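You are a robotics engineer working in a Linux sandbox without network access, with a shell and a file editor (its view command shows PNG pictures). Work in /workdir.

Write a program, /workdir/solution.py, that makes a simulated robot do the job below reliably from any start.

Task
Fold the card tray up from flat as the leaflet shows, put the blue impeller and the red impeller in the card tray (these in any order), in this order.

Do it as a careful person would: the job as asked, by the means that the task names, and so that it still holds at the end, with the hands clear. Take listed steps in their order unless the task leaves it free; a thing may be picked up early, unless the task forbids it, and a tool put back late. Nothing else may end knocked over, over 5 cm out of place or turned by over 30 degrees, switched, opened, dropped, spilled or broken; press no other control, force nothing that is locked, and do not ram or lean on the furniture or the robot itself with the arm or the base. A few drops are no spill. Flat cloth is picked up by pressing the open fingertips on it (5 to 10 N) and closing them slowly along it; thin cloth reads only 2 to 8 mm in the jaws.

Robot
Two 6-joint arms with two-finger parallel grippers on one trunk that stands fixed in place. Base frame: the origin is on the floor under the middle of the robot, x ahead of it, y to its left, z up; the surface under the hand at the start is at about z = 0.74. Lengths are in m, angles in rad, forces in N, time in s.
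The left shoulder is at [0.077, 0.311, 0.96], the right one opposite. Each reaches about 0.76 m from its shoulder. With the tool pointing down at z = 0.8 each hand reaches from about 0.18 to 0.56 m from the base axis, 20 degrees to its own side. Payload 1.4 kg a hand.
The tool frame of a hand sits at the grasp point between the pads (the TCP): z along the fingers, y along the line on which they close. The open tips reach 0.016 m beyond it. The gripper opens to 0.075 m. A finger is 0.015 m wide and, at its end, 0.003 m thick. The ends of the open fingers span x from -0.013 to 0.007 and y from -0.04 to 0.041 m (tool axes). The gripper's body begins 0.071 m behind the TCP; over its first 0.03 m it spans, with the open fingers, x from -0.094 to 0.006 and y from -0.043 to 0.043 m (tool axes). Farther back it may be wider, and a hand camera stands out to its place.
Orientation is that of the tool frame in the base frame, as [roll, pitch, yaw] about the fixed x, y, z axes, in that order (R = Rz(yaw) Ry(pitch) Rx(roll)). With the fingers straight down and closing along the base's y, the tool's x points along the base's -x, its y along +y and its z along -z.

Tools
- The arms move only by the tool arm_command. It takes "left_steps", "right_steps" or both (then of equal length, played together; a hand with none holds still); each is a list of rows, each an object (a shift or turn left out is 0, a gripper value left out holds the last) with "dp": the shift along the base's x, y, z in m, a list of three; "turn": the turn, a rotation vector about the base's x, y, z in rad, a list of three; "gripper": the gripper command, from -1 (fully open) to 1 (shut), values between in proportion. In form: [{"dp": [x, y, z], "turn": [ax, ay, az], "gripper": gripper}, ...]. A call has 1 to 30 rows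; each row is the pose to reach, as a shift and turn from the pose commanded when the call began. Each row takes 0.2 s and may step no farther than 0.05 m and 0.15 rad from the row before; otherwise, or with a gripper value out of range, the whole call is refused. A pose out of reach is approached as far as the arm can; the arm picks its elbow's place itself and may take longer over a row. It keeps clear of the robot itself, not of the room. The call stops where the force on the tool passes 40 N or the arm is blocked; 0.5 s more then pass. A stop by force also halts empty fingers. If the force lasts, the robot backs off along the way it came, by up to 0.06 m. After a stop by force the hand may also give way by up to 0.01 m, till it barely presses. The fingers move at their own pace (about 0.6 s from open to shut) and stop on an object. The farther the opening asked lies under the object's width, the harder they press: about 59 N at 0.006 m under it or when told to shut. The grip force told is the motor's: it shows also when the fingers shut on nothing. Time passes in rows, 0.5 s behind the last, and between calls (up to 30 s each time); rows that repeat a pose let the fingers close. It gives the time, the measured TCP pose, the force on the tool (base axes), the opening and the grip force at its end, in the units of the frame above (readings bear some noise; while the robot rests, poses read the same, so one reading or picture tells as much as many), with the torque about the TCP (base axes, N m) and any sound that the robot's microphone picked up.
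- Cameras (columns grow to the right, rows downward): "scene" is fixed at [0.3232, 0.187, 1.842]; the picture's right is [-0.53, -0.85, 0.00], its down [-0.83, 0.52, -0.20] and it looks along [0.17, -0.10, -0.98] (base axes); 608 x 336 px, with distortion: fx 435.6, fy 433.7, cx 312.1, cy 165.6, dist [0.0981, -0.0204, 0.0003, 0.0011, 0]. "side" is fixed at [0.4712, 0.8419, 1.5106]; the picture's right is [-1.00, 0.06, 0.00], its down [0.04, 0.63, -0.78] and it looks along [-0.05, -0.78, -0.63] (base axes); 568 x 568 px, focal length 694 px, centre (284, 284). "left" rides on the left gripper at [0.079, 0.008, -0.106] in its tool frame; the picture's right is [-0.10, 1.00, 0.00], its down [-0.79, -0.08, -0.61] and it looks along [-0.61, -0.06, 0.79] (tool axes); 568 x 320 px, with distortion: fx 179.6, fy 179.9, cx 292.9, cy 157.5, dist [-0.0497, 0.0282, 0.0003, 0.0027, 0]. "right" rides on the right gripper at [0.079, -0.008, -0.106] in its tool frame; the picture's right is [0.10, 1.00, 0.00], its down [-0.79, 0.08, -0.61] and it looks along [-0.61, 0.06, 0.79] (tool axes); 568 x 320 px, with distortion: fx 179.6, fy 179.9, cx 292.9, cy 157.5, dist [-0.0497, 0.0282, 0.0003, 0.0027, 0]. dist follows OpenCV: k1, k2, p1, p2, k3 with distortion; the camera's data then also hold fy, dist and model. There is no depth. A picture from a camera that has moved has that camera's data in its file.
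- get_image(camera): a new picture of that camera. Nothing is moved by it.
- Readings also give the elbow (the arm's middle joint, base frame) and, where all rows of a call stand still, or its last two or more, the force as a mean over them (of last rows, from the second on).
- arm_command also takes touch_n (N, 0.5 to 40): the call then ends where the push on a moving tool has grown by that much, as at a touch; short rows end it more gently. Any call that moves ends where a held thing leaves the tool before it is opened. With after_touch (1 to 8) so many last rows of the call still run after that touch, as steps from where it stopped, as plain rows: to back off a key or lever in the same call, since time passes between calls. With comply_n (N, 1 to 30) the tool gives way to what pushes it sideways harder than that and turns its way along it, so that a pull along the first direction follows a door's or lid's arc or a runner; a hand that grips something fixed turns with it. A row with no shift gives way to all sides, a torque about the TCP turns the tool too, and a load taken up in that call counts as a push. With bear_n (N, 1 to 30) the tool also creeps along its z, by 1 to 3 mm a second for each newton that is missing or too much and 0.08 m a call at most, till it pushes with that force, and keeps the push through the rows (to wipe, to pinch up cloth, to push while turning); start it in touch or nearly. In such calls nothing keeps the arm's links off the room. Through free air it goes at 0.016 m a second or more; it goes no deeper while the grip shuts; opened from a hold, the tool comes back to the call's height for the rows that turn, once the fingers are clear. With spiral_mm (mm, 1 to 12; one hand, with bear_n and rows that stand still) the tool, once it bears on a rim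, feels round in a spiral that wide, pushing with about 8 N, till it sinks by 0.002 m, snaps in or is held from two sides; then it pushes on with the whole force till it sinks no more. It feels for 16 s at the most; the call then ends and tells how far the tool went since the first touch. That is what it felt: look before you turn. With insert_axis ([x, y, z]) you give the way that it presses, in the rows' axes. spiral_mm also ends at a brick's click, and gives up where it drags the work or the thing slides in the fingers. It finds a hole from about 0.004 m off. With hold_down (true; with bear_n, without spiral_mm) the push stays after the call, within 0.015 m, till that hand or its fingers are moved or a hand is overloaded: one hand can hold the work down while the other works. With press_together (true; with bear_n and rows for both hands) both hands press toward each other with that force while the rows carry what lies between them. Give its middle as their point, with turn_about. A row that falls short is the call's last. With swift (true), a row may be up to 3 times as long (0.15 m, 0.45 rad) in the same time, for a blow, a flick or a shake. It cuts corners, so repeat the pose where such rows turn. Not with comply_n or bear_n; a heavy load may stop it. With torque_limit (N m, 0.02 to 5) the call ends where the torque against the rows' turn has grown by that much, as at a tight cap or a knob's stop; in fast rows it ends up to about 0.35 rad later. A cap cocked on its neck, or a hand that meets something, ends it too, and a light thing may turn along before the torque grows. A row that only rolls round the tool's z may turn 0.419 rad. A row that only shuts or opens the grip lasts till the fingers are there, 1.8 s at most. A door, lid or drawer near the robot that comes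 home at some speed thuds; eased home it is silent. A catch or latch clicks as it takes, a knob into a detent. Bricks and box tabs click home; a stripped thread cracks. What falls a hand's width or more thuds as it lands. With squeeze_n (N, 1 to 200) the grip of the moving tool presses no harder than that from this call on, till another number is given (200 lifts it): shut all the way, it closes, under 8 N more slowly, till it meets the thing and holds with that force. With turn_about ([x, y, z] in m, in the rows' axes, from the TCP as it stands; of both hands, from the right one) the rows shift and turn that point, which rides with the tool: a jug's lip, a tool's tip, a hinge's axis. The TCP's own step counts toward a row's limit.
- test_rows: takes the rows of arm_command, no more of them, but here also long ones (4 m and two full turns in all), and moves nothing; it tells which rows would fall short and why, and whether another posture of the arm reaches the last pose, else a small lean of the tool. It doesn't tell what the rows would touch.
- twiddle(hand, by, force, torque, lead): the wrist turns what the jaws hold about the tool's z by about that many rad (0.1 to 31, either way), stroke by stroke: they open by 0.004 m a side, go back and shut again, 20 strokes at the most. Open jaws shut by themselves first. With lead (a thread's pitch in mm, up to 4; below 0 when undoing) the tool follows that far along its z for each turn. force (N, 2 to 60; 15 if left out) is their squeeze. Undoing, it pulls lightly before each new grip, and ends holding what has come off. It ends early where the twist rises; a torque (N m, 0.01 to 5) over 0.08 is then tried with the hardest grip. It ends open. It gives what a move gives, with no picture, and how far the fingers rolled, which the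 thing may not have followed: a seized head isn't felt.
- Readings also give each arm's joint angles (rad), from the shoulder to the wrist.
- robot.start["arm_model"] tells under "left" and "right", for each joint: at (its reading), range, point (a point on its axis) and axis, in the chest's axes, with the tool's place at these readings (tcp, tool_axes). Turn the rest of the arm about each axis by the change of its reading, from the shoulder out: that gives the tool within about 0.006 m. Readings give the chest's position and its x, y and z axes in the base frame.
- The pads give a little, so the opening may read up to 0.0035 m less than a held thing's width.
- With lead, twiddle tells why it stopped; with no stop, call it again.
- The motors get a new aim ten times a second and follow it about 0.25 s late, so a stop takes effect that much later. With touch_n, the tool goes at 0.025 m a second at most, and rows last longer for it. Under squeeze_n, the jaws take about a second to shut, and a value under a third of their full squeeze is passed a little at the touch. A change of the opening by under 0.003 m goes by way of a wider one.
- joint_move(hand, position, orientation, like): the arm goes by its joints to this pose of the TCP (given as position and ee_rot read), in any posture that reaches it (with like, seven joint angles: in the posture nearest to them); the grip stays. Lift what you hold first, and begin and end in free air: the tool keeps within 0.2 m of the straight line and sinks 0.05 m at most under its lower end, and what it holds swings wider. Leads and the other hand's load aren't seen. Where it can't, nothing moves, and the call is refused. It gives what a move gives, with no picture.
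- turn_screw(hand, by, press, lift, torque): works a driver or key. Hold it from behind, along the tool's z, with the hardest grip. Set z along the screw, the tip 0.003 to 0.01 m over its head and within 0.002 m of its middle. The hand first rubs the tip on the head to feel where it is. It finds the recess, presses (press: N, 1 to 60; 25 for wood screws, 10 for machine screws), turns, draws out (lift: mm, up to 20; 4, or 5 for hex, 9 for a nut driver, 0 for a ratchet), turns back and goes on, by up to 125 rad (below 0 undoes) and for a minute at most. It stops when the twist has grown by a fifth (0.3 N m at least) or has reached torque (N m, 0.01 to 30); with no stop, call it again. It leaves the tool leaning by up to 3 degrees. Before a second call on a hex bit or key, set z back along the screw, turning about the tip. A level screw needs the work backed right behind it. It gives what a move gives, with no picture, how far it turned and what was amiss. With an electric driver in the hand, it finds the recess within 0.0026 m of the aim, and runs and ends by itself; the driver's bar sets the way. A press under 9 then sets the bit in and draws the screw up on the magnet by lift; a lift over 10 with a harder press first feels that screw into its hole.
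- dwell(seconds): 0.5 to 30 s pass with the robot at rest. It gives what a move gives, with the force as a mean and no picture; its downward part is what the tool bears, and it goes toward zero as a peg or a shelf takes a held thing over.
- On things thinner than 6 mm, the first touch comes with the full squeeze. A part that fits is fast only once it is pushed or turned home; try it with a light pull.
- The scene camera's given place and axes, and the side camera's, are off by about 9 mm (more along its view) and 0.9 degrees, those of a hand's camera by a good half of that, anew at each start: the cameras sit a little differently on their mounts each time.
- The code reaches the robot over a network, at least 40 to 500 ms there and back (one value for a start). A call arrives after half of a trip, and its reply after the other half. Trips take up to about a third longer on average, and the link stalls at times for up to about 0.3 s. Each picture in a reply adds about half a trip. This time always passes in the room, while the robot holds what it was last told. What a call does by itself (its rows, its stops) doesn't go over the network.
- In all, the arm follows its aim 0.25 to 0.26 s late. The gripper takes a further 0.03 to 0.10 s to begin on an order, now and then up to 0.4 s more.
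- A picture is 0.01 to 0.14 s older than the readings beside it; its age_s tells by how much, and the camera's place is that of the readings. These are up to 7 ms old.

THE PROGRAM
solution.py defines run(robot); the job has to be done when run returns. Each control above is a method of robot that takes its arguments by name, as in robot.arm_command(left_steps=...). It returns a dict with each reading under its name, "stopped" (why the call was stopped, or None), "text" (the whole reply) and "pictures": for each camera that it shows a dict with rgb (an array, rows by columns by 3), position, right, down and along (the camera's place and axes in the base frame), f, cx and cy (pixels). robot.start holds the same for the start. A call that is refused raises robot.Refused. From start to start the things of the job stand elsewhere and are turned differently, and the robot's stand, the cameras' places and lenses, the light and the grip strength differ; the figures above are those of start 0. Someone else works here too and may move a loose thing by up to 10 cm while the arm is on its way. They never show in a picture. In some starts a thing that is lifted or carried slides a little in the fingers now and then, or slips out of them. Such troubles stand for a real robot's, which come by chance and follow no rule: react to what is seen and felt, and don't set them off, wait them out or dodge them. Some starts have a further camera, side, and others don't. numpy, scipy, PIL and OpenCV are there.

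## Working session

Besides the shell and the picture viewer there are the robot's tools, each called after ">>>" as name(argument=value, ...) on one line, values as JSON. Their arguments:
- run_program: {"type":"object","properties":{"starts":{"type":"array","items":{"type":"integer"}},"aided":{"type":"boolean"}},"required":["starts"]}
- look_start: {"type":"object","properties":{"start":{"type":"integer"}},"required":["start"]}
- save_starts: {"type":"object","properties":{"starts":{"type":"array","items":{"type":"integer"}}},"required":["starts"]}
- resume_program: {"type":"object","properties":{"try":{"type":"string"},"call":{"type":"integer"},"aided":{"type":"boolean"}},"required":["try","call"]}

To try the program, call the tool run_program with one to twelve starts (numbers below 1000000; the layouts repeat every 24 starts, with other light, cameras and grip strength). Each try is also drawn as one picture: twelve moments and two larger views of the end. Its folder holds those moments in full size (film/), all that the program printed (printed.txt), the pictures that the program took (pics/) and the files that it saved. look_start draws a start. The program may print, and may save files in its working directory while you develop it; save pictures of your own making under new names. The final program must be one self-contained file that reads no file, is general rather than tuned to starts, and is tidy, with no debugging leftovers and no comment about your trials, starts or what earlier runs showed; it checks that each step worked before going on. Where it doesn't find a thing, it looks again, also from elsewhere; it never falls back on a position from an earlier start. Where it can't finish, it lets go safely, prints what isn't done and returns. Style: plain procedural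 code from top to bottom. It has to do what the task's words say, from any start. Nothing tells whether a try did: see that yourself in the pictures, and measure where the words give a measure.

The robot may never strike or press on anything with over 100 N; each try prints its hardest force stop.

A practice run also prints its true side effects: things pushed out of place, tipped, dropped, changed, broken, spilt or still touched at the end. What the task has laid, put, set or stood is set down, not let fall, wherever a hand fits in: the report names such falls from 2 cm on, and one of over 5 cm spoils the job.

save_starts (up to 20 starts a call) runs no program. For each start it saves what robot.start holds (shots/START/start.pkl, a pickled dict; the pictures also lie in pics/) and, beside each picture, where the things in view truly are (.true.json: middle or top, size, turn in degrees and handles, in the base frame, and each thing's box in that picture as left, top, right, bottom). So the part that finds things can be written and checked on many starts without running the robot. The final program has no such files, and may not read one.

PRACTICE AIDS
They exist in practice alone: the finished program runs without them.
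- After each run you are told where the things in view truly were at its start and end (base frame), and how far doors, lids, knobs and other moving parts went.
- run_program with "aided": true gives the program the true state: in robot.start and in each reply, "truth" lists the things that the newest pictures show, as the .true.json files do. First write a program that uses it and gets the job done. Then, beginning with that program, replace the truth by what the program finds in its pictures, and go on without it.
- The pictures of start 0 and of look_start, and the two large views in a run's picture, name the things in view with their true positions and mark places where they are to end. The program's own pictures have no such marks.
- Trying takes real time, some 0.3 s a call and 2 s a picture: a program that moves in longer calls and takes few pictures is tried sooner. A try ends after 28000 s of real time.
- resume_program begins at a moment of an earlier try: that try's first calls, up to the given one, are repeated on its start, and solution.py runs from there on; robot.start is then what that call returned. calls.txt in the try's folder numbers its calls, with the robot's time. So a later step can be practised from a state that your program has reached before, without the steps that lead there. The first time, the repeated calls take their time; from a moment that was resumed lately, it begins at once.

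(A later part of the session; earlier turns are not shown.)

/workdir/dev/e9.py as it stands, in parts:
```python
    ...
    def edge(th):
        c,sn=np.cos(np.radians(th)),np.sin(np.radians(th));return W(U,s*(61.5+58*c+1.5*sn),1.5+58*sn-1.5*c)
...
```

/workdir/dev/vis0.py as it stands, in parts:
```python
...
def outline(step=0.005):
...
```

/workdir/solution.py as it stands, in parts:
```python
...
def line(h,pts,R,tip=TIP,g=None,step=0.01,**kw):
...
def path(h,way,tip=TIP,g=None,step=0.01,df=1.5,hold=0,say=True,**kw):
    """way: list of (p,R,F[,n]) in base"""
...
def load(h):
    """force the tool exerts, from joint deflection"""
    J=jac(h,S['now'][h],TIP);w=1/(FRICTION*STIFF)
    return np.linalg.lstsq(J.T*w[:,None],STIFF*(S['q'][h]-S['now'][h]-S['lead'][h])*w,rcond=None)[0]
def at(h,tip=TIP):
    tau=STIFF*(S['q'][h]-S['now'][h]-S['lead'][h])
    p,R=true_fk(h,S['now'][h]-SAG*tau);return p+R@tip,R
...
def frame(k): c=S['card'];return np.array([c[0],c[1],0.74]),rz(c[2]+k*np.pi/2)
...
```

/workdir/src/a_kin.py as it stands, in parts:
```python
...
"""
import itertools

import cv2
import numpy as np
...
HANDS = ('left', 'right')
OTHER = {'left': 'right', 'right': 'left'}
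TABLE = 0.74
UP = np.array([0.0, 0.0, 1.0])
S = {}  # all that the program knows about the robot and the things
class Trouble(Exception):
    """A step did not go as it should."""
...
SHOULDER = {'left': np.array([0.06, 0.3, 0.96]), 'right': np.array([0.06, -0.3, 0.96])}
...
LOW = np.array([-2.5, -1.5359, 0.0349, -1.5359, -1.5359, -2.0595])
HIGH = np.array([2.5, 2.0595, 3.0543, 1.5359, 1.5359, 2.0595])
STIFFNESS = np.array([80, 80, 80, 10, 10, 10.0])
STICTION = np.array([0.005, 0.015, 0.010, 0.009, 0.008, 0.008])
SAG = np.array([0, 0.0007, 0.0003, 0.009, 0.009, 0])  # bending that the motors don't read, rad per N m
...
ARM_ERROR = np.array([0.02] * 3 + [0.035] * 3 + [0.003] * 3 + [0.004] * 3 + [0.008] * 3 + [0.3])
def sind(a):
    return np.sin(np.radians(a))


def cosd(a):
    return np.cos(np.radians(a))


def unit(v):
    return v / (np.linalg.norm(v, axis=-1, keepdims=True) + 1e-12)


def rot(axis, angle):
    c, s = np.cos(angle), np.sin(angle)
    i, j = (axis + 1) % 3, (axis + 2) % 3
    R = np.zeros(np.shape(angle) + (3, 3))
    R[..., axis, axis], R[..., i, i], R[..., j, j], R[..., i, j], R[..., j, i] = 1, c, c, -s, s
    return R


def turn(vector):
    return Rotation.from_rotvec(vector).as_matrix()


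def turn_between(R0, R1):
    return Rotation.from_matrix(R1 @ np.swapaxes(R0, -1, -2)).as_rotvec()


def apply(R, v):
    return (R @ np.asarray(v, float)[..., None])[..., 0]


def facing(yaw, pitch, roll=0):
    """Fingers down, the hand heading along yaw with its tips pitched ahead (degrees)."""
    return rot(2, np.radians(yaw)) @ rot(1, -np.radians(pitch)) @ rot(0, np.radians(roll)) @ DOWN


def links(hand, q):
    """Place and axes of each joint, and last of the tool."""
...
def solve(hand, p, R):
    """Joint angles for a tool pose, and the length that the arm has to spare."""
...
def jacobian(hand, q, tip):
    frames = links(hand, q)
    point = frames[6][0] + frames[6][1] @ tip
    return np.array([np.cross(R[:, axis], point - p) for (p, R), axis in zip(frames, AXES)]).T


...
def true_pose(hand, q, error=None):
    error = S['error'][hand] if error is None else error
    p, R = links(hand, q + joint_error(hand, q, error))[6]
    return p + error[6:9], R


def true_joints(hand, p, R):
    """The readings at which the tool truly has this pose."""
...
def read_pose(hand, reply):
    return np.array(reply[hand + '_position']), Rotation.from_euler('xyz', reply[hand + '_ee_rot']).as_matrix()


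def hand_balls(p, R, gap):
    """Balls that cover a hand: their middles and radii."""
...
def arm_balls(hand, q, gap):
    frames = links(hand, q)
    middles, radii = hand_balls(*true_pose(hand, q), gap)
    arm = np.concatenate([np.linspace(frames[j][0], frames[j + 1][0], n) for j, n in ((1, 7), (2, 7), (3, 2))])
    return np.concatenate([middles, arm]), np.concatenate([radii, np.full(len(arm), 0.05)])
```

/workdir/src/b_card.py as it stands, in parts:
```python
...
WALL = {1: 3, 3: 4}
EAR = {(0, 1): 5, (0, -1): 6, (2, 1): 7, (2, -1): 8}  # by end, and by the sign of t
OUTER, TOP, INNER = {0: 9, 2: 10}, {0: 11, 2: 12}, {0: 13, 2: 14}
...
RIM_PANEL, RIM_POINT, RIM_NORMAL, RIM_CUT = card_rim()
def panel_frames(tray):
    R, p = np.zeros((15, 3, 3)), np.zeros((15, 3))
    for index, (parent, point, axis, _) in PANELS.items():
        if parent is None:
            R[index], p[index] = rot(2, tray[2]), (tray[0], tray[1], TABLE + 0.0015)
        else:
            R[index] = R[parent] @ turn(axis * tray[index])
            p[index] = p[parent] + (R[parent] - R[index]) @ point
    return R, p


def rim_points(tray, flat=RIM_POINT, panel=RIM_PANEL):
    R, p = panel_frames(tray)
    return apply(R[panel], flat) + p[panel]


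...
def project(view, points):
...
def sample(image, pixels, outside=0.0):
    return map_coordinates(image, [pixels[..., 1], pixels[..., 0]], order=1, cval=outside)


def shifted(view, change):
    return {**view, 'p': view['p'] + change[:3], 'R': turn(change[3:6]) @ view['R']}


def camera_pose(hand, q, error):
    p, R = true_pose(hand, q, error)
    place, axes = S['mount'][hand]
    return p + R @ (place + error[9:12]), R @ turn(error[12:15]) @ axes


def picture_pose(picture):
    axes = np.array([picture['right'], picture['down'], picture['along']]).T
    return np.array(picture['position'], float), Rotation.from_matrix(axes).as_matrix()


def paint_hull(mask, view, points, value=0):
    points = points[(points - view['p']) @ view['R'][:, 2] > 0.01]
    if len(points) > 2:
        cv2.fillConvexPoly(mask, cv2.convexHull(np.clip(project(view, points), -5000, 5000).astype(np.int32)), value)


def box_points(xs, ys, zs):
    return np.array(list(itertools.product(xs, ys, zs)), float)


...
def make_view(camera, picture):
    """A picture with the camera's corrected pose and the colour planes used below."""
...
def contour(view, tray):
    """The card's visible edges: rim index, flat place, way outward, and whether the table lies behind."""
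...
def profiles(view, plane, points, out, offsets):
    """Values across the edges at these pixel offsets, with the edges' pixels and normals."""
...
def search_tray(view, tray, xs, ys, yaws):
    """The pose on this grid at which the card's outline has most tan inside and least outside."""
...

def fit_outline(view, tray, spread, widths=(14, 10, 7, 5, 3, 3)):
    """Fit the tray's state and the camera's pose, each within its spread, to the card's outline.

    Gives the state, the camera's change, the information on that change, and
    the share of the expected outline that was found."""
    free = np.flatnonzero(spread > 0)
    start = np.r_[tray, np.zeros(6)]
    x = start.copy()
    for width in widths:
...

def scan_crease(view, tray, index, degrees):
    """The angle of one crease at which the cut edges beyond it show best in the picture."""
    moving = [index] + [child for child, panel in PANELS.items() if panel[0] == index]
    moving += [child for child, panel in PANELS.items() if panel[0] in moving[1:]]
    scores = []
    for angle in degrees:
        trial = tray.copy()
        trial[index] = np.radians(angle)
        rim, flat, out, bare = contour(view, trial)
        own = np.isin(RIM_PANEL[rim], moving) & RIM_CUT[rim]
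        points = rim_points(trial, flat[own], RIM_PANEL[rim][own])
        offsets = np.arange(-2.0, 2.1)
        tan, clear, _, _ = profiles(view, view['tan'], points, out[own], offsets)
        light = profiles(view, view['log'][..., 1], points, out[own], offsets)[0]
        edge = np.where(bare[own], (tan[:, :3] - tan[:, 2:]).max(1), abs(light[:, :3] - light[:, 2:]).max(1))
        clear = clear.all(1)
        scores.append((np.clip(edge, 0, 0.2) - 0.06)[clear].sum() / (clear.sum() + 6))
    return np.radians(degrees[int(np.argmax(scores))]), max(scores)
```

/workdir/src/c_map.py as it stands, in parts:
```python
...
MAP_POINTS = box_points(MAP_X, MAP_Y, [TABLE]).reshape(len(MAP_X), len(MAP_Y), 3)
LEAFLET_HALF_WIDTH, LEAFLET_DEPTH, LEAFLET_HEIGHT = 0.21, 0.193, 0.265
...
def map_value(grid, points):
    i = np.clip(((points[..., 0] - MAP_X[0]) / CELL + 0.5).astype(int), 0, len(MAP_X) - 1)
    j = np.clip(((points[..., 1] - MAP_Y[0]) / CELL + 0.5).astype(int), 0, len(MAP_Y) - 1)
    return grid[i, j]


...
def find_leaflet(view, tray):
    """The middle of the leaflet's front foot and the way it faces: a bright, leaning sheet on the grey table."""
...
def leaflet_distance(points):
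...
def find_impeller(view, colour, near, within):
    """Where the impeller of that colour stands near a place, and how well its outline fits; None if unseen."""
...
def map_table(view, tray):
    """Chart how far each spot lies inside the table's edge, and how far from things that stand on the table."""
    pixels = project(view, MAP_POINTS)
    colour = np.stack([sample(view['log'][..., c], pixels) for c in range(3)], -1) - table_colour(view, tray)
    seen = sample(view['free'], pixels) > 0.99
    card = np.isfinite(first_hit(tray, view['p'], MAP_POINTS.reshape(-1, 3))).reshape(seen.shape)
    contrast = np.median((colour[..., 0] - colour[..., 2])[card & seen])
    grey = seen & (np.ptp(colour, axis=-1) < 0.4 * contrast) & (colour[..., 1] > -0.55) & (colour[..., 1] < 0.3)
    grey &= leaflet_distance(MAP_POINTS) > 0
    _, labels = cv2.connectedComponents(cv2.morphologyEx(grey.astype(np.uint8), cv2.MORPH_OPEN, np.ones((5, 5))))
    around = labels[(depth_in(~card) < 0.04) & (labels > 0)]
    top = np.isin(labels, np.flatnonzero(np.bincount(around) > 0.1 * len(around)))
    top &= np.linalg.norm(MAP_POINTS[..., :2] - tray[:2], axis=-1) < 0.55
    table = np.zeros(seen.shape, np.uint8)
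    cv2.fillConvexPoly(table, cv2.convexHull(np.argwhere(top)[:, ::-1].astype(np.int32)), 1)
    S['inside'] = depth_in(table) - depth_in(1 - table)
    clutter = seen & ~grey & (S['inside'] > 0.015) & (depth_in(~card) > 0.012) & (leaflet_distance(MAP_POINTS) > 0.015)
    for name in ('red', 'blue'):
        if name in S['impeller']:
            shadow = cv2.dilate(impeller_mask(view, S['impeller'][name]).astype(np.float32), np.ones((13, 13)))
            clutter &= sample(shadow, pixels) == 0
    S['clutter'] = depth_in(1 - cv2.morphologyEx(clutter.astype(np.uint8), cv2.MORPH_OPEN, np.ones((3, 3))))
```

```bash
cd /workdir && cat > src/d_motion.py <<'E'
# ---------------------------------------------------------------- moving

OPEN = 75.0  # mm


def pad(finger=0, gap=0):
    """The tip of one finger (1 or -1, along the tool's y), or the middle between both, in mm."""
    return np.array([-1, finger * gap / 2, 16])


def key(point, R, gap, tip=pad(), force=(0, 0, 0), rows=1):
    """A way point: the tip is at the point (mm) and pushes with the force, the fingers are told to go to the gap."""
    return {'p': np.array(point) / 1000, 'R': R, 'gap': gap / 1000, 'tip': tip / 1000,
            'force': np.array(force, float), 'rows': rows}


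def placed(frame, keys):
    """Way points given in a frame on the table (x, y, yaw), in the base frame."""
    R = rot(2, frame[2])
    return [{**k, 'p': R @ k['p'] + [frame[0], frame[1], TABLE], 'R': R @ k['R'], 'force': R @ k['force']} for k in keys]


def tool_place(k):
    return k['p'] - k['R'] @ k['tip']


def note(reply):
    S['reply'] = reply
    S['now'] = {hand: solve(hand, *read_pose(hand, reply))[0] for hand in HANDS}


def finger_gap(hand):
    return S['reply'][hand + '_finger_gap']


def start_afresh(hand):
    """Take the measured pose as the one that the hand aims at."""
    S['sent'][hand] = S['aim'][hand] = S['now'][hand]
    S['lead'][hand], S['strain'][hand], S['force'][hand] = np.zeros(6), np.zeros(6), np.zeros(3)


def send(hand, joints, gaps, **options):
    """Play rows of joint angles and finger gaps; rows that would step too far are split."""
    rows = list(zip(joints, gaps))
    while rows:
        p0, R0 = before = links(hand, S['sent'][hand])[6]
        steps, last = [], S['sent'][hand]
        while len(steps) < min(30, len(rows)):
            q, gap = rows[len(steps)]
            p, R = links(hand, q)[6]
            if np.linalg.norm(p - before[0]) > 0.047 or np.linalg.norm(turn_between(before[1], R)) > 0.142:
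                rows.insert(len(steps), ((last + q) / 2, gap))
                continue
            steps.append({'dp': (p - p0).tolist(), 'turn': turn_between(R0, R).tolist(),
                          'gripper': float(np.clip(1 - 2000 * gap / OPEN, -1, 1))})
            before, last = (p, R), q
        note(S['robot'].arm_command(**{hand + '_steps': steps}, **options))
        stop, other = S['reply']['stopped'], OTHER[hand]
        S['sent'][hand], S['gap'][hand] = last, rows[len(steps) - 1][1]
        S['clicks'] += sum(line.count('click') for line in S['reply']['text'].split('\n') if line.startswith('heard'))
        if stop and 'held thing' in stop and f'{hand} hand' in stop:
            kept, S['sent'] = S['sent'][other], dict(S['now'])
            if S['force'][other].any():
                send(other, [kept], [S['gap'][other]])
            rows = rows[int(re.search(r'row (\d+)', stop).group(1)) - 1:]
        elif stop or 'out of reach' in S['reply']['text']:
            for stopped in HANDS if stop else [hand]:
                start_afresh(stopped)
            raise Trouble(stop or f'the {hand} hand fell short')
        else:
            rows = rows[len(steps):]


def with_lead(hand, joints):
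    """Add to each row the lead that overcomes the joints' friction."""
    led = []
    for q in joints:
        S['lead'][hand] = np.clip(S['lead'][hand] + np.clip(4 * (q - S['aim'][hand]), -0.014, 0.014), -STICTION, STICTION)
        S['aim'][hand] = q
        led.append(q + S['lead'][hand])
    return np.array(led)


def play(hand, keys, step=0.014, **options):
    """Go through way points on straight lines. The arm is soft, so it pushes by being sent that much farther."""
    p, R = true_pose(hand, S['aim'][hand])
    strain, force = S['strain'][hand], S['force'][hand]
    joints, strains, gaps = [], [], []
    for k in keys:
        start, spin = p + R @ k['tip'], turn_between(R, k['R'])
        count = max(k['rows'], np.linalg.norm(k['p'] - start) / step, np.linalg.norm(spin) / (0.09 if step < 0.02 else 0.13),
                    np.linalg.norm(k['force'] - force) / 7)
        share = np.linspace(0, 1, int(np.ceil(count)) + 1)[1:, None]
        turned = turn(share * spin) @ R
        joints += list(true_joints(hand, start + share * (k['p'] - start) - turned @ k['tip'], turned))
        end = jacobian(hand, joints[-1], k['tip']).T @ k['force'] * (1 / STIFFNESS + SAG)
        strains += list(strain + share * (end - strain))
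        gaps += [k['gap']] * len(share)
        p, R, strain, force = tool_place(k), k['R'], end, k['force']
    S['strain'][hand], S['force'][hand] = strain, force
    send(hand, with_lead(hand, joints) + strains, gaps, **options)


def wait(seconds):
    note(S['robot'].dwell(seconds=seconds))


def tool_now(hand):
    """The tool's true pose, allowing for the bending under its load."""
    torque = STIFFNESS * (S['sent'][hand] - S['lead'][hand] - S['now'][hand])
    return true_pose(hand, S['now'][hand] - SAG * torque)


def free_room(hand, p, R, gap):
    """How far tool poses keep from the arm's limits, the robot's body and the things that must stay (m)."""
    q, spare = solve(hand, p - S['error'][hand][6:9], R)
    q = q - S['error'][hand][:6]
    room = np.minimum(spare - 0.008, 0.15 * (np.minimum(q - LOW, HIGH - q).min(-1) - 0.08))
    middles, radii = hand_balls(p, R, gap)
    x, y, z = np.moveaxis(middles, -1, 0)
    clear = np.minimum(np.maximum(x - 0.185, z - 0.853), np.hypot(x - 0.06, abs(y) - 0.3) - 0.108)
    clear = np.minimum(clear, leaflet_distance(middles) - 0.015)
    clear = np.minimum(clear, np.maximum(map_value(S['clutter'], middles) - 0.01, z - TABLE - 0.07))
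    return np.minimum(room, (clear - radii).min(-1))


def flight_room(hand, joints):
    """Like free_room, for poses in the air: above the tray and away from the other arm too."""
    p, R = true_pose(hand, joints)
    middles, radii = hand_balls(p, R, OPEN / 1000)
    arm, thickness = arm_balls(OTHER[hand], S['now'][OTHER[hand]], finger_gap(OTHER[hand]))
    apart = (np.linalg.norm(middles[..., None, :] - arm, axis=-1) - thickness).min(-1) - 0.015
    above = middles[..., 2] - max(rim_points(S['tray'])[:, 2].max(), TABLE + 0.058) - 0.012
    return np.minimum(free_room(hand, p, R, OPEN / 1000), (np.minimum(apart, above) - radii).min(-1))


def flight(hand, stations):
    """Rows that lead through these joint angles at a brisk pace."""
    rows = [stations[0]]
    for a, b in zip(stations, stations[1:]):
        p, R = links(hand, np.linspace(a, b, 9))[6]
        count = 8 * max(np.linalg.norm(np.diff(p, axis=0), axis=1).max() / 0.042,
                        np.linalg.norm(turn_between(R[:-1], R[1:]), axis=1).max() / 0.128)
        rows += list(np.linspace(a, b, int(count) + 2)[1:])
    return np.array(rows)


def raised(hand, q, height, inward):
    """Joint angles with the tool that much higher, and nearer to the shoulder."""
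    p, R = links(hand, q)[6]
    return np.clip(solve(hand, p + height * UP + inward * unit((SHOULDER[hand] - p) * [1, 1, 0]), R)[0], LOW + 0.1, HIGH - 0.1)


def fly(hand, p, R, gap):
    """Take the hand through free air to a tool pose, by the first of several routes that is clear."""
    start, goal = S['aim'][hand], true_joints(hand, p, R)
    routes = [[]] + [[raised(hand, start, *way), raised(hand, goal, *way)]
                     for way in ((0.04, 0), (0.09, 0), (0.04, 0.05), (0.09, 0.1), (0.16, 0.05))]
    routes.append([raised(hand, start, 0.08, 0.03), solve(hand, *park_pose(hand))[0], raised(hand, goal, 0.08, 0.03)])
    best = (-np.inf, None)
    for route in routes:
        rows = flight(hand, [start] + route + [goal])
        room = flight_room(hand, rows)
        slack = room.min() - min(0, room[0], room[-1])
        if slack > best[0]:
            best = (slack, rows[1:])
        if slack > -0.002:
            break
    if best[0] < -0.012:
        raise Trouble(f'no clear way for the {hand} hand')
    S['strain'][hand], S['force'][hand] = np.zeros(6), np.zeros(3)
    send(hand, with_lead(hand, best[1]), [gap] * len(best[1]), squeeze_n=200)


def park_pose(hand):
    side = np.sign(SHOULDER[hand][1])
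    return np.array([0.22, side * 0.47, 1.0]), facing(side * 15, 5)


def park(hand):
    p, R = park_pose(hand)
    if np.linalg.norm(true_pose(hand, S['now'][hand])[0] - p) > 0.04:
        fly(hand, p, R, OPEN / 1000)


E
cat > src/e_look.py <<'E'
# ---------------------------------------------------------------- looking

def look(camera):
    return make_view(camera, S['robot'].get_image(camera=camera)['pictures'][camera])


def spread_of(place=0.0, yaw=0.0, creases=0.0, camera=(0.0, 0.0)):
    return np.r_[place, place, yaw, np.zeros(12) + creases, [camera[0]] * 3, [camera[1]] * 3]


def find_blank(view):
    """The flat card anywhere in reach, with its end 0 toward the left; None if it does not show."""
    tray = search_tray(view, np.zeros(15), np.arange(0.24, 0.72, 0.015), np.arange(-0.36, 0.36, 0.015),
                       np.radians(np.arange(0, 180, 6)))
    tray, _, _, quality = fit_outline([view], tray, spread_of(0.03, 0.2, camera=(0.004, 0.001)), (8, 6, 4, 3, 3))
    return tray if quality > 0.55 else None


def viewing_place(hand, target, R, distance):
    """Where the tool has to be for the hand's camera to see the target well."""
    return target - apply(R, S['mount'][hand][0] + distance * np.array([-sind(20), 0, cosd(20)]))


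def viewpoints(hand, target, count):
    """Tool poses from which the hand sees the target, as unlike each other as can be, in a short round."""
    heading = np.degrees(np.arctan2(*(target - SHOULDER[hand])[1::-1]))
    yaw, pitch, roll = box_points((-75, -40, 0, 40, 75), (-10, 10, 32), (-28, 0, 28)).T
    R = facing(heading + yaw, pitch, roll)
    p = viewing_place(hand, target, R, 0.29)
    q = solve(hand, p, R)[0]
    good = np.flatnonzero((flight_room(hand, q) > 0.008) & (free_room(hand, p, R, 0.075) > 0.008))
    if not len(good):
        return []
    apart = np.linalg.norm((q[:, None] - q) * [1, 1, 1, 1, 1, 0.6], axis=-1)
    chosen = [min(good, key=lambda i: abs(yaw[i]) + abs(pitch[i] - 10) + abs(roll[i]))]
    while len(chosen) < min(count, len(good)):
        chosen.append(good[apart[good][:, chosen].min(1).argmax()])
    order = min(itertools.permutations(chosen[1:]), key=lambda rest: apart[[chosen[0], *rest[:-1]], rest].sum() if rest else 0)
    return [(p[i], R[i]) for i in [chosen[0], *order]]


def sight_blank(hand, view):
    """The camera's pose as the flat card shows it, relative to the card; None if the card does not show well."""
    tray, steps = S['tray'], np.arange(-0.06, 0.061, 0.008)
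    seen = search_tray(view, tray, tray[0] + steps, tray[1] + steps, tray[2] + np.radians(np.arange(-9, 10, 3)))
    seen, change, information, quality = fit_outline([view], seen, spread_of(camera=(0.012, 0.05)), (16, 12, 9, 6, 4, 3, 3))
    if quality < 0.6:
        return None
    camera, back = shifted(view, change), rot(2, -seen[2])
    doubt = np.linalg.inv(information + np.eye(6)) * 0.3 + np.diag([0.0005**2] * 3 + [0.002**2] * 3)
    return {'hand': hand, 'q': view['q'], 'p': back @ (camera['p'] - [seen[0], seen[1], 0]), 'R': back @ camera['R'],
            'weight': np.linalg.cholesky(np.linalg.inv(doubt)).T}


def fit_arms(sights, guess):
    """Find the arms' errors and the card's pose that explain all sights."""
    def unpack(x):
        return dict(zip(HANDS, x[:32].reshape(2, 16) * ARM_ERROR)), guess + x[32:] * [0.015, 0.015, 0.03]

    def misfit(x):
        errors, (u, v, yaw) = unpack(x)
        parts = [x]
        for hand in {sight['hand'] for sight in sights}:
            q, p, R, weight = (np.array([s[name] for s in sights if s['hand'] == hand]) for name in ('q', 'p', 'R', 'weight'))
            camera = camera_pose(hand, q, errors[hand])
            miss = np.c_[camera[0] - p @ rot(2, yaw).T - [u, v, 0], turn_between(rot(2, yaw) @ R, camera[1])]
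            parts.append(apply(weight, miss).ravel())
        return np.concatenate(parts)

    errors, S['tray'][:3] = unpack(least_squares(misfit, np.zeros(35), loss='soft_l1', f_scale=2, max_nfev=8).x)
    S['error'].update(errors)


def survey(view):
    """Chart the table, the leaflet and the impellers from a picture of the scene camera."""
    leaflet = find_leaflet(view, S['tray'])
    if leaflet is not None:
        S['leaflet'] = leaflet
    for colour in COLOURS:
        found = find_impeller(view, colour, S['tray'], 0.65)
        if found:
            S['impeller'][colour] = found[0]
    map_table(view, S['tray'])


def calibrate():
    """Learn the errors of both arms and of the fixed cameras by looking at the flat card from many sides."""
    for hand in HANDS:
        park(hand)
    after = None
    for _ in range(4):
        view = look('scene')
        before = find_blank(view)
        if before is None:
            wait(1)
            continue
        S['tray'] = before.copy()
        survey(view)
        sights = []
        for hand in HANDS:
            for number, (p, R) in enumerate(viewpoints(hand, np.r_[S['tray'][:2], TABLE], 6)):
                fly(hand, p, R, OPEN / 1000)
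                sights += filter(None, [sight_blank(hand, look(hand))])
                if number == 0:
                    fit_arms(sights, before[:3])
            park(hand)
        view = look('scene')
        after = fit_outline([view], before, spread_of(0.03, 0.2, camera=(0.004, 0.001)), (6, 4, 3, 3))
        still = after[3] > 0.55 and abs(rim_points(after[0]) - rim_points(before)).max() < 0.005
        if still and all(sum(sight['hand'] == hand for sight in sights) >= 3 for hand in HANDS):
            fit_arms(sights, before[:3])
            for camera in S['fixed']:
                align_camera(camera, view if camera == 'scene' else look(camera))
            survey(shifted(view, S['error']['scene']))
            return
    raise Trouble('the flat card could not be measured')


def align_camera(camera, view):
    """Correct a fixed camera's pose so that it sees the card where the hands see it."""
    tray, steps = S['tray'], np.arange(-0.05, 0.051, 0.006)
    seen = search_tray(view, tray, tray[0] + steps, tray[1] + steps, tray[2] + np.radians([-3, 0, 3]))
    first = np.r_[tray[:2] - seen[:2], np.zeros(4)]
    _, change, _, quality = fit_outline([shifted(view, first)], tray, spread_of(camera=(0.012, 0.016)), (8, 6, 4, 3, 3))
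    if quality > 0.5:
        S['error'][camera] = first + change
    elif camera != 'scene':
        S['fixed'] = ['scene']


def begin(robot):
    S.clear()
    S.update(robot=robot, sent={}, aim={}, lead={}, strain={}, force={}, gap={}, mount={}, impeller={}, clicks=0,
             fixed=[camera for camera in ('scene', 'side') if camera in robot.start['pictures']],
             error={'left': np.zeros(16), 'right': np.zeros(16), 'scene': np.zeros(6), 'side': np.zeros(6)},
             tray=np.zeros(15), leaflet=np.array([2.0, 0, np.pi]), clutter=np.ones(MAP_POINTS.shape[:2]))
    note(robot.start)
    for hand in HANDS:
        start_afresh(hand)
        (p, R), (place, axes) = read_pose(hand, robot.start), picture_pose(robot.start['pictures'][hand])
        S['mount'][hand], S['gap'][hand] = ((place - p) @ R, R.T @ axes), OPEN / 1000


E
python3 - <<'E'
import re
p='/workdir/src/b_card.py';s=open(p).read()
a=s.index('def fit_outline');b=s.index('def scan_crease')
s=s[:a]+'''def match_edges(view, tray, width):
    """Look for the card's outline within so many pixels of where it is expected.

    Gives the rim's flat places and panels, the pixels found and the edges' normals, and how many were expected."""
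    index, flat, out, bare = contour(view, tray)
    flat, panel, out = flat[bare], RIM_PANEL[index][bare], out[bare]
    offsets = np.arange(-width - 2, width + 2.1, 0.5)
    tan, clear, pixels, normal = profiles(view, view['tan'], rim_points(tray, flat, panel), out, offsets)
    expected = clear[:, abs(offsets) <= 3].all(1)
    drop = (tan[:, :-4] - tan[:, 4:]) * (clear[:, :-4] & clear[:, 4:])
    offsets, rows = offsets[2:-2], np.arange(len(drop))
    peak = np.clip(np.argmax(drop * np.exp(-0.5 * (offsets / width)**2), 1), 1, len(offsets) - 2)
    a, b, c = drop[rows, peak - 1], drop[rows, peak], drop[rows, peak + 1]
    found = offsets[peak] + 0.25 * np.clip((a - c) / np.minimum(a - 2 * b + c, -1e-6), -2, 2)
    good = expected & (b > 0.07)
    return flat[good], panel[good], (pixels + normal * found[:, None])[good], normal[good], expected.sum()


def fit_outline(views, tray, spread, widths=(14, 10, 7, 5, 3, 3)):
    """Fit the tray's state and the cameras' pose, each within its spread, to the card's outline.

    Gives the state, the cameras' change, the information on that change, and
    the share of the expected outline that was found."""
    def misfit(x):
        R, p = panel_frames(x[:15])
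        return np.concatenate([((project(shifted(view, x[15:]), apply(R[panel], flat) + p[panel]) - target) * normal).sum(1)
                               for view, (flat, panel, target, normal, _) in zip(views, edges)])

    free = np.flatnonzero(spread > 0)
    start = np.r_[tray, np.zeros(6)]
    x = start.copy()
    for width in widths:
        edges = [match_edges(shifted(view, x[15:]), x[:15], width) for view in views]
        miss = misfit(x)
        if len(miss) < 20:
            return tray, np.zeros(6), np.zeros((6, 6)), 0.0
        J = np.stack([(misfit(x + 1e-5 * np.eye(21)[j]) - miss) / 1e-5 for j in free], 1)
        for _ in range(3):
            weight = 1 / (1 + (miss / max(0.6, width / 5))**2)
            information = J.T @ (J * weight[:, None])
            x[free] -= np.linalg.solve(information + np.diag(spread[free]**-2.0),
                                       J.T @ (weight * miss) + (x - start)[free] / spread[free]**2)
            miss = misfit(x)
    return x[:15], x[15:], information[-6:, -6:], (abs(miss) < 1.3).sum() / max(sum(edge[4] for edge in edges), 60)


'''+s[b:]
s=s.replace('''        else:
            R[index] = R[parent] @ turn(axis * tray[index])
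''','''        else:
            R[index] = R[parent] @ rot(int(abs(axis[1]) > 0.5), axis.sum() * tray[index])
''')
open(p,'w').write(s)
p='/workdir/src/a_kin.py';s=open(p).read()
s=s.replace("import itertools\n","import itertools\nimport re\n").replace("OTHER = {","COLOURS = ('blue', 'red')\nOTHER = {")
open(p,'w').write(s)
p='/workdir/src/c_map.py';s=open(p).read()
s=s.replace('''    seen = sample(view['free'], pixels) > 0.99
    card =''','''    free, sheet = view['free'].copy(), box_points((0.015, -LEAFLET_DEPTH), (-0.225, 0.225), [0])
    sheet = np.r_[sheet, box_points([-LEAFLET_DEPTH / 2], (-0.235, 0.235), [LEAFLET_HEIGHT + 0.015])]
    paint_hull(free, view, sheet @ rot(2, S['leaflet'][2]).T + [*S['leaflet'][:2], TABLE])
    seen = sample(free, pixels) > 0.99
    card =''')
s=s.replace("    grey &= leaflet_distance(MAP_POINTS) > 0\n","").replace(" & (leaflet_distance(MAP_POINTS) > 0.015)\n","\n").replace("for name in ('red', 'blue'):","for name in COLOURS:")
s=s.replace("axis=-1) < 0.55\n","axis=-1) < 0.6\n")
open(p,'w').write(s)
E
cat > src/z_debug.py <<'E'


# ================================================================ development only
import pickle, time, traceback
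np.set_printoptions(precision=3, suppress=True, linewidth=220)
LOG = []
SHORT = {'front wall': 'F', 'back wall': 'B', 'left front ear': 'lf', 'left back ear': 'lb', 'right front ear': 'rf', 'right back ear': 'rb', 'left outer wall': 'Lo', 'left wall top': 'Lt', 'left inner wall': 'Li', 'right outer wall': 'Ro', 'right wall top': 'Rt', 'right inner wall': 'Ri'}


def truth_state(things, near):
    d = {x['name']: x for x in things or []}
    if 'card tray' not in d:
        return None
    c = d['card tray']
    a = np.radians(c['yaw'])
    if 'card tray right outer wall' in d and 'card tray left outer wall' in d:
        v = np.array(d['card tray right outer wall']['pivot']) - d['card tray left outer wall']['pivot']
        a = np.arctan2(v[1], v[0])
    a = near + (a - near + np.pi / 2) % np.pi - np.pi / 2
    x = np.r_[c['centre'][:2], a, np.full(12, np.nan)]
    for name, t in d.items():
        if 'now' not in t:
            continue
        u, v, _ = (np.array(t['centre'] if 'ear' not in name else t['pivot']) - c['centre']) @ rot(2, a)
        end = 0 if u > 0 else 2
        if 'ear' in name: i = EAR[(end, int(np.sign(u * v)))]
        elif 'outer' in name: i = OUTER[end]
        elif 'top' in name: i = TOP[end]
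        elif 'inner' in name: i = INNER[end]
        else: i = WALL[1 if ((np.array(t['pivot']) - c['centre']) @ rot(2, a))[1] > 0 else 3]
        x[i] = np.radians(t['now'])
    return x


def tray_text(x):
    if x is None:
        return ''
    a = ['%d' % round(v) if np.isfinite(v) else '?' for v in np.degrees(x[3:])]
    return '@%.0f,%.0f,%.1f W %s/%s E0 %s/%s E2 %s/%s F0 %s/%s/%s F2 %s/%s/%s' % (x[0] * 1000, x[1] * 1000, np.degrees(x[2]), *a[:6], a[6], a[8], a[10], a[7], a[9], a[11])


def snapshot():
    return pickle.loads(pickle.dumps({k: v for k, v in S.items() if k not in ('robot', 'reply', 'clutter', 'inside')}))


class Recorder:
    def __init__(self, robot):
        self.robot, self.start, self.Refused, self.calls, self.truth, self.clock = robot, robot.start, robot.Refused, 0, robot.start.get('truth'), robot.start['clock']

    def __getattr__(self, name):
        def call(**kw):
            r = getattr(self.robot, name)(**kw)
            self.calls += 1
            self.truth, self.clock = r.get('truth'), r.get('clock', self.clock)
            LOG.append({'call': self.calls, 'name': name, 'reply': r, 'S': snapshot(), 'cpu': time.process_time(), 'wall': time.time()})
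            extra = [l for l in r['text'].split('\n') if not l.startswith(('left_', 'right_', 'chest', 'clock', 'right joints', 'left joints', 'truth', 'stops so far', 'picture'))]
            if extra and name != 'get_image':
                print('   **', str(extra)[:230])
            return r
        return call


def true_tray():
    return truth_state(S['robot'].truth, S['tray'][2])


def traced(name, after=None):
    inner = globals()[name]

    def outer(*args, **kw):
        result = inner(*args, **kw)
        after(result, *args, **kw)
        return result
    globals()[name] = outer


def say(*words):
    print('#%d t%.0f' % (S['robot'].calls, S['robot'].clock), *words, flush=True)


def played(_, hand, keys, *a, **kw):
    import inspect
    k = keys[-1]
    p, R = tool_now(hand)
    back = rot(2, -S['tray'][2])
    J, w = jacobian(hand, S['now'][hand], k['tip']), 1 / (STICTION * STIFFNESS)
    F = np.linalg.lstsq(J.T * w[:, None], STIFFNESS * (S['sent'][hand] - S['now'][hand] - S['lead'][hand]) * w, rcond=None)[0]
    f = inspect.stack()[2]
    say(hand[0], f.function, 'to', np.round(back @ (k['p'] - [*S['tray'][:2], TABLE]) * 1000).astype(int), 'err', np.round(back @ (p + R @ k['tip'] - k['p']) * 1000).astype(int),
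        'F', np.round(back @ F).astype(int), 'gap %.1f/%.0f' % (finger_gap(hand) * 1000, S['reply'][hand + '_finger_force']), tray_text(true_tray()))


traced('play', played)
traced('sight_blank', lambda r, hand, view: say('sight', hand, r is not None))
traced('fit_arms', lambda r, *a: say('arms', tray_text(S['tray']), 'true', tray_text(true_tray())[:18], '\n   ', np.round(S['error']['left'] / ARM_ERROR, 1), '\n   ', np.round(S['error']['right'] / ARM_ERROR, 1)))
traced('survey', lambda r, *a: say('survey', S['leaflet'], S['impeller'], S['error']['scene'], S['error']['side']))
plain_run = run


def run(robot):
    t0 = time.time()
    print('began', time.strftime('%H:%M:%S'))
    try:
        plain_run(Recorder(robot))
    except Exception:
        traceback.print_exc()
    finally:
        say('end; wall %.0f s, cpu %.0f s' % (time.time() - t0, time.process_time()), time.strftime('%H:%M:%S'))
        pickle.dump({'log': LOG, 'start': robot.start, 'maps': {k: S.get(k) for k in ('clutter', 'inside')}, 'S': snapshot()}, open('log.pkl', 'wb'))
E
cat > dev/job_cal.py <<'E'
def run(robot):
    begin(robot)
    calibrate()
E
cat > dev/mock.py <<'E'
"""kinematic mock: checks the code paths only"""
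import pickle,sys,numpy as np
from scipy.spatial.transform import Rotation as Rot
class Refused(Exception):pass
class Mock:
    Refused=Refused
    def __init__(s,n):
        s.start=pickle.load(open(f'/workdir/shots/{n}/start.pkl','rb'));s.r={k:v for k,v in s.start.items() if k!='pictures'};s.r['text']='';s.rows=0
    def arm_command(s,**kw):
        for h in('left','right'):
            if h+'_steps' in kw:
                st=kw[h+'_steps'];assert 1<=len(st)<=30;a=np.zeros(3);b=Rot.identity()
                for x in st:
                    assert np.linalg.norm(np.array(x['dp'])-a)<=0.05 and (Rot.from_rotvec(x['turn'])*b.inv()).magnitude()<=0.15
                    a=np.array(x['dp']);b=Rot.from_rotvec(x['turn'])
                s.r[h+'_position']=list(np.array(s.r[h+'_position'])+a);s.r[h+'_ee_rot']=list((b*Rot.from_euler('xyz',s.r[h+'_ee_rot'])).as_euler('xyz'))
                s.r[h+'_finger_gap']=(1-st[-1]['gripper'])*0.0375;s.r['clock']+=0.2*len(st)+0.8
        return dict(s.r)
    def dwell(s,seconds): s.r['clock']+=seconds+0.3;return dict(s.r)
    def get_image(s,camera): s.r['clock']+=0.4;return dict(s.r)|{'pictures':{camera:s.start['pictures'][camera]}}
E
cat src/[a-e]_*.py dev/job_cal.py src/z_debug.py > solution.py && cd /tmp && python3 - <<'E'
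import sys;sys.path.insert(0,'/workdir/dev')
from mock import *
import time
ns={};exec(open('/workdir/solution.py').read(),ns);S=ns['S']
for n in range(24):
    m=Mock(n);ns['begin'](m);t0=time.time()
    for h in('left','right'):ns['park'](h)
    v=ns['look']('scene');S['tray']=ns['find_blank'](v);ns['survey'](v);t1=time.time();out=[]
    for h in('left','right'):
        V=ns['viewpoints'](h,np.r_[S['tray'][:2],0.74],6);out.append(len(V))
        for p,R in V: ns['fly'](h,p,R,0.075)
        ns['park'](h)
    print(n,out,round(m.r['clock']),'cpu %.1f %.1f'%(t1-t0,time.time()-t1))
E
```

```text
Traceback (most recent call last):
  File "<stdin>", line 8, in <module>
  File "<string>", line 965, in outer
  File "<string>", line 989, in <lambda>
  File "<string>", line 971, in say
AttributeError: 'Mock' object has no attribute 'calls'
```

```bash
cd /workdir && cat > dev/load.py <<'E'
import sys,glob,pickle,time,json;sys.path.insert(0,'/workdir/dev')
import numpy as np,cv2
from mock import *
np.set_printoptions(precision=3,suppress=True,linewidth=220)
def load(g,debug=False):
    src=''.join(open(f).read() for f in sorted(glob.glob('/workdir/src/[a-y]_*.py')))
    if 'def run' not in src: src+='def run(robot):pass\n'
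    if debug: src+=open('/workdir/src/z_debug.py').read().split("traced('play'")[0]
    open('/tmp/all.py','w').write(src)
    exec(compile(src,'/tmp/all.py','exec'),g)
def runlog(n): return pickle.load(open(glob.glob(f'/workdir/runs/{int(n):03d}_*')[0]+'/log.pkl','rb'))
E
cat > dev/t_views.py <<'E'
from load import *
load(globals())
for n in range(24):
    m=Mock(n);begin(m);t0=time.time()
    for h in HANDS:park(h)
    v=look('scene');S['tray']=find_blank(v);survey(v);t1=time.time();out=[]
    for h in HANDS:
        V=viewpoints(h,np.r_[S['tray'][:2],0.74],6);out.append(len(V))
        for p,R in V: fly(h,p,R,0.075)
        park(h)
    print(n,out,round(m.r['clock']),'cpu %.1f %.1f'%(t1-t0,time.time()-t1))
E
python3 dev/t_views.py
```

```text
0 [6, 6] 49 cpu 1.5 0.1
1 [6, 5] 48 cpu 1.4 0.1
2 [6, 6] 49 cpu 1.5 0.1
3 [6, 6] 49 cpu 1.4 0.1
4 [6, 6] 50 cpu 1.4 0.1
5 [6, 6] 46 cpu 1.4 0.1
6 [6, 6] 48 cpu 1.5 0.1
7 [6, 6] 48 cpu 1.4 0.1
8 [6, 6] 46 cpu 1.5 0.1
9 [6, 6] 47 cpu 1.6 0.1
10 [6, 6] 47 cpu 1.5 0.1
11 [6, 6] 49 cpu 1.7 0.1
12 [6, 6] 49 cpu 1.6 0.1
13 [6, 6] 49 cpu 1.6 0.1
14 [6, 6] 47 cpu 1.6 0.1
15 [6, 6] 50 cpu 1.5 0.1
16 [6, 6] 48 cpu 1.5 0.1
17 [6, 6] 47 cpu 1.5 0.1
18 [6, 6] 46 cpu 1.6 0.1
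19 [6, 6] 47 cpu 1.6 0.1
20 [6, 6] 50 cpu 1.6 0.1
21 [6, 6] 48 cpu 1.6 0.1
22 [6, 6] 47 cpu 1.6 0.1
23 [6, 6] 47 cpu 1.7 0.1
```

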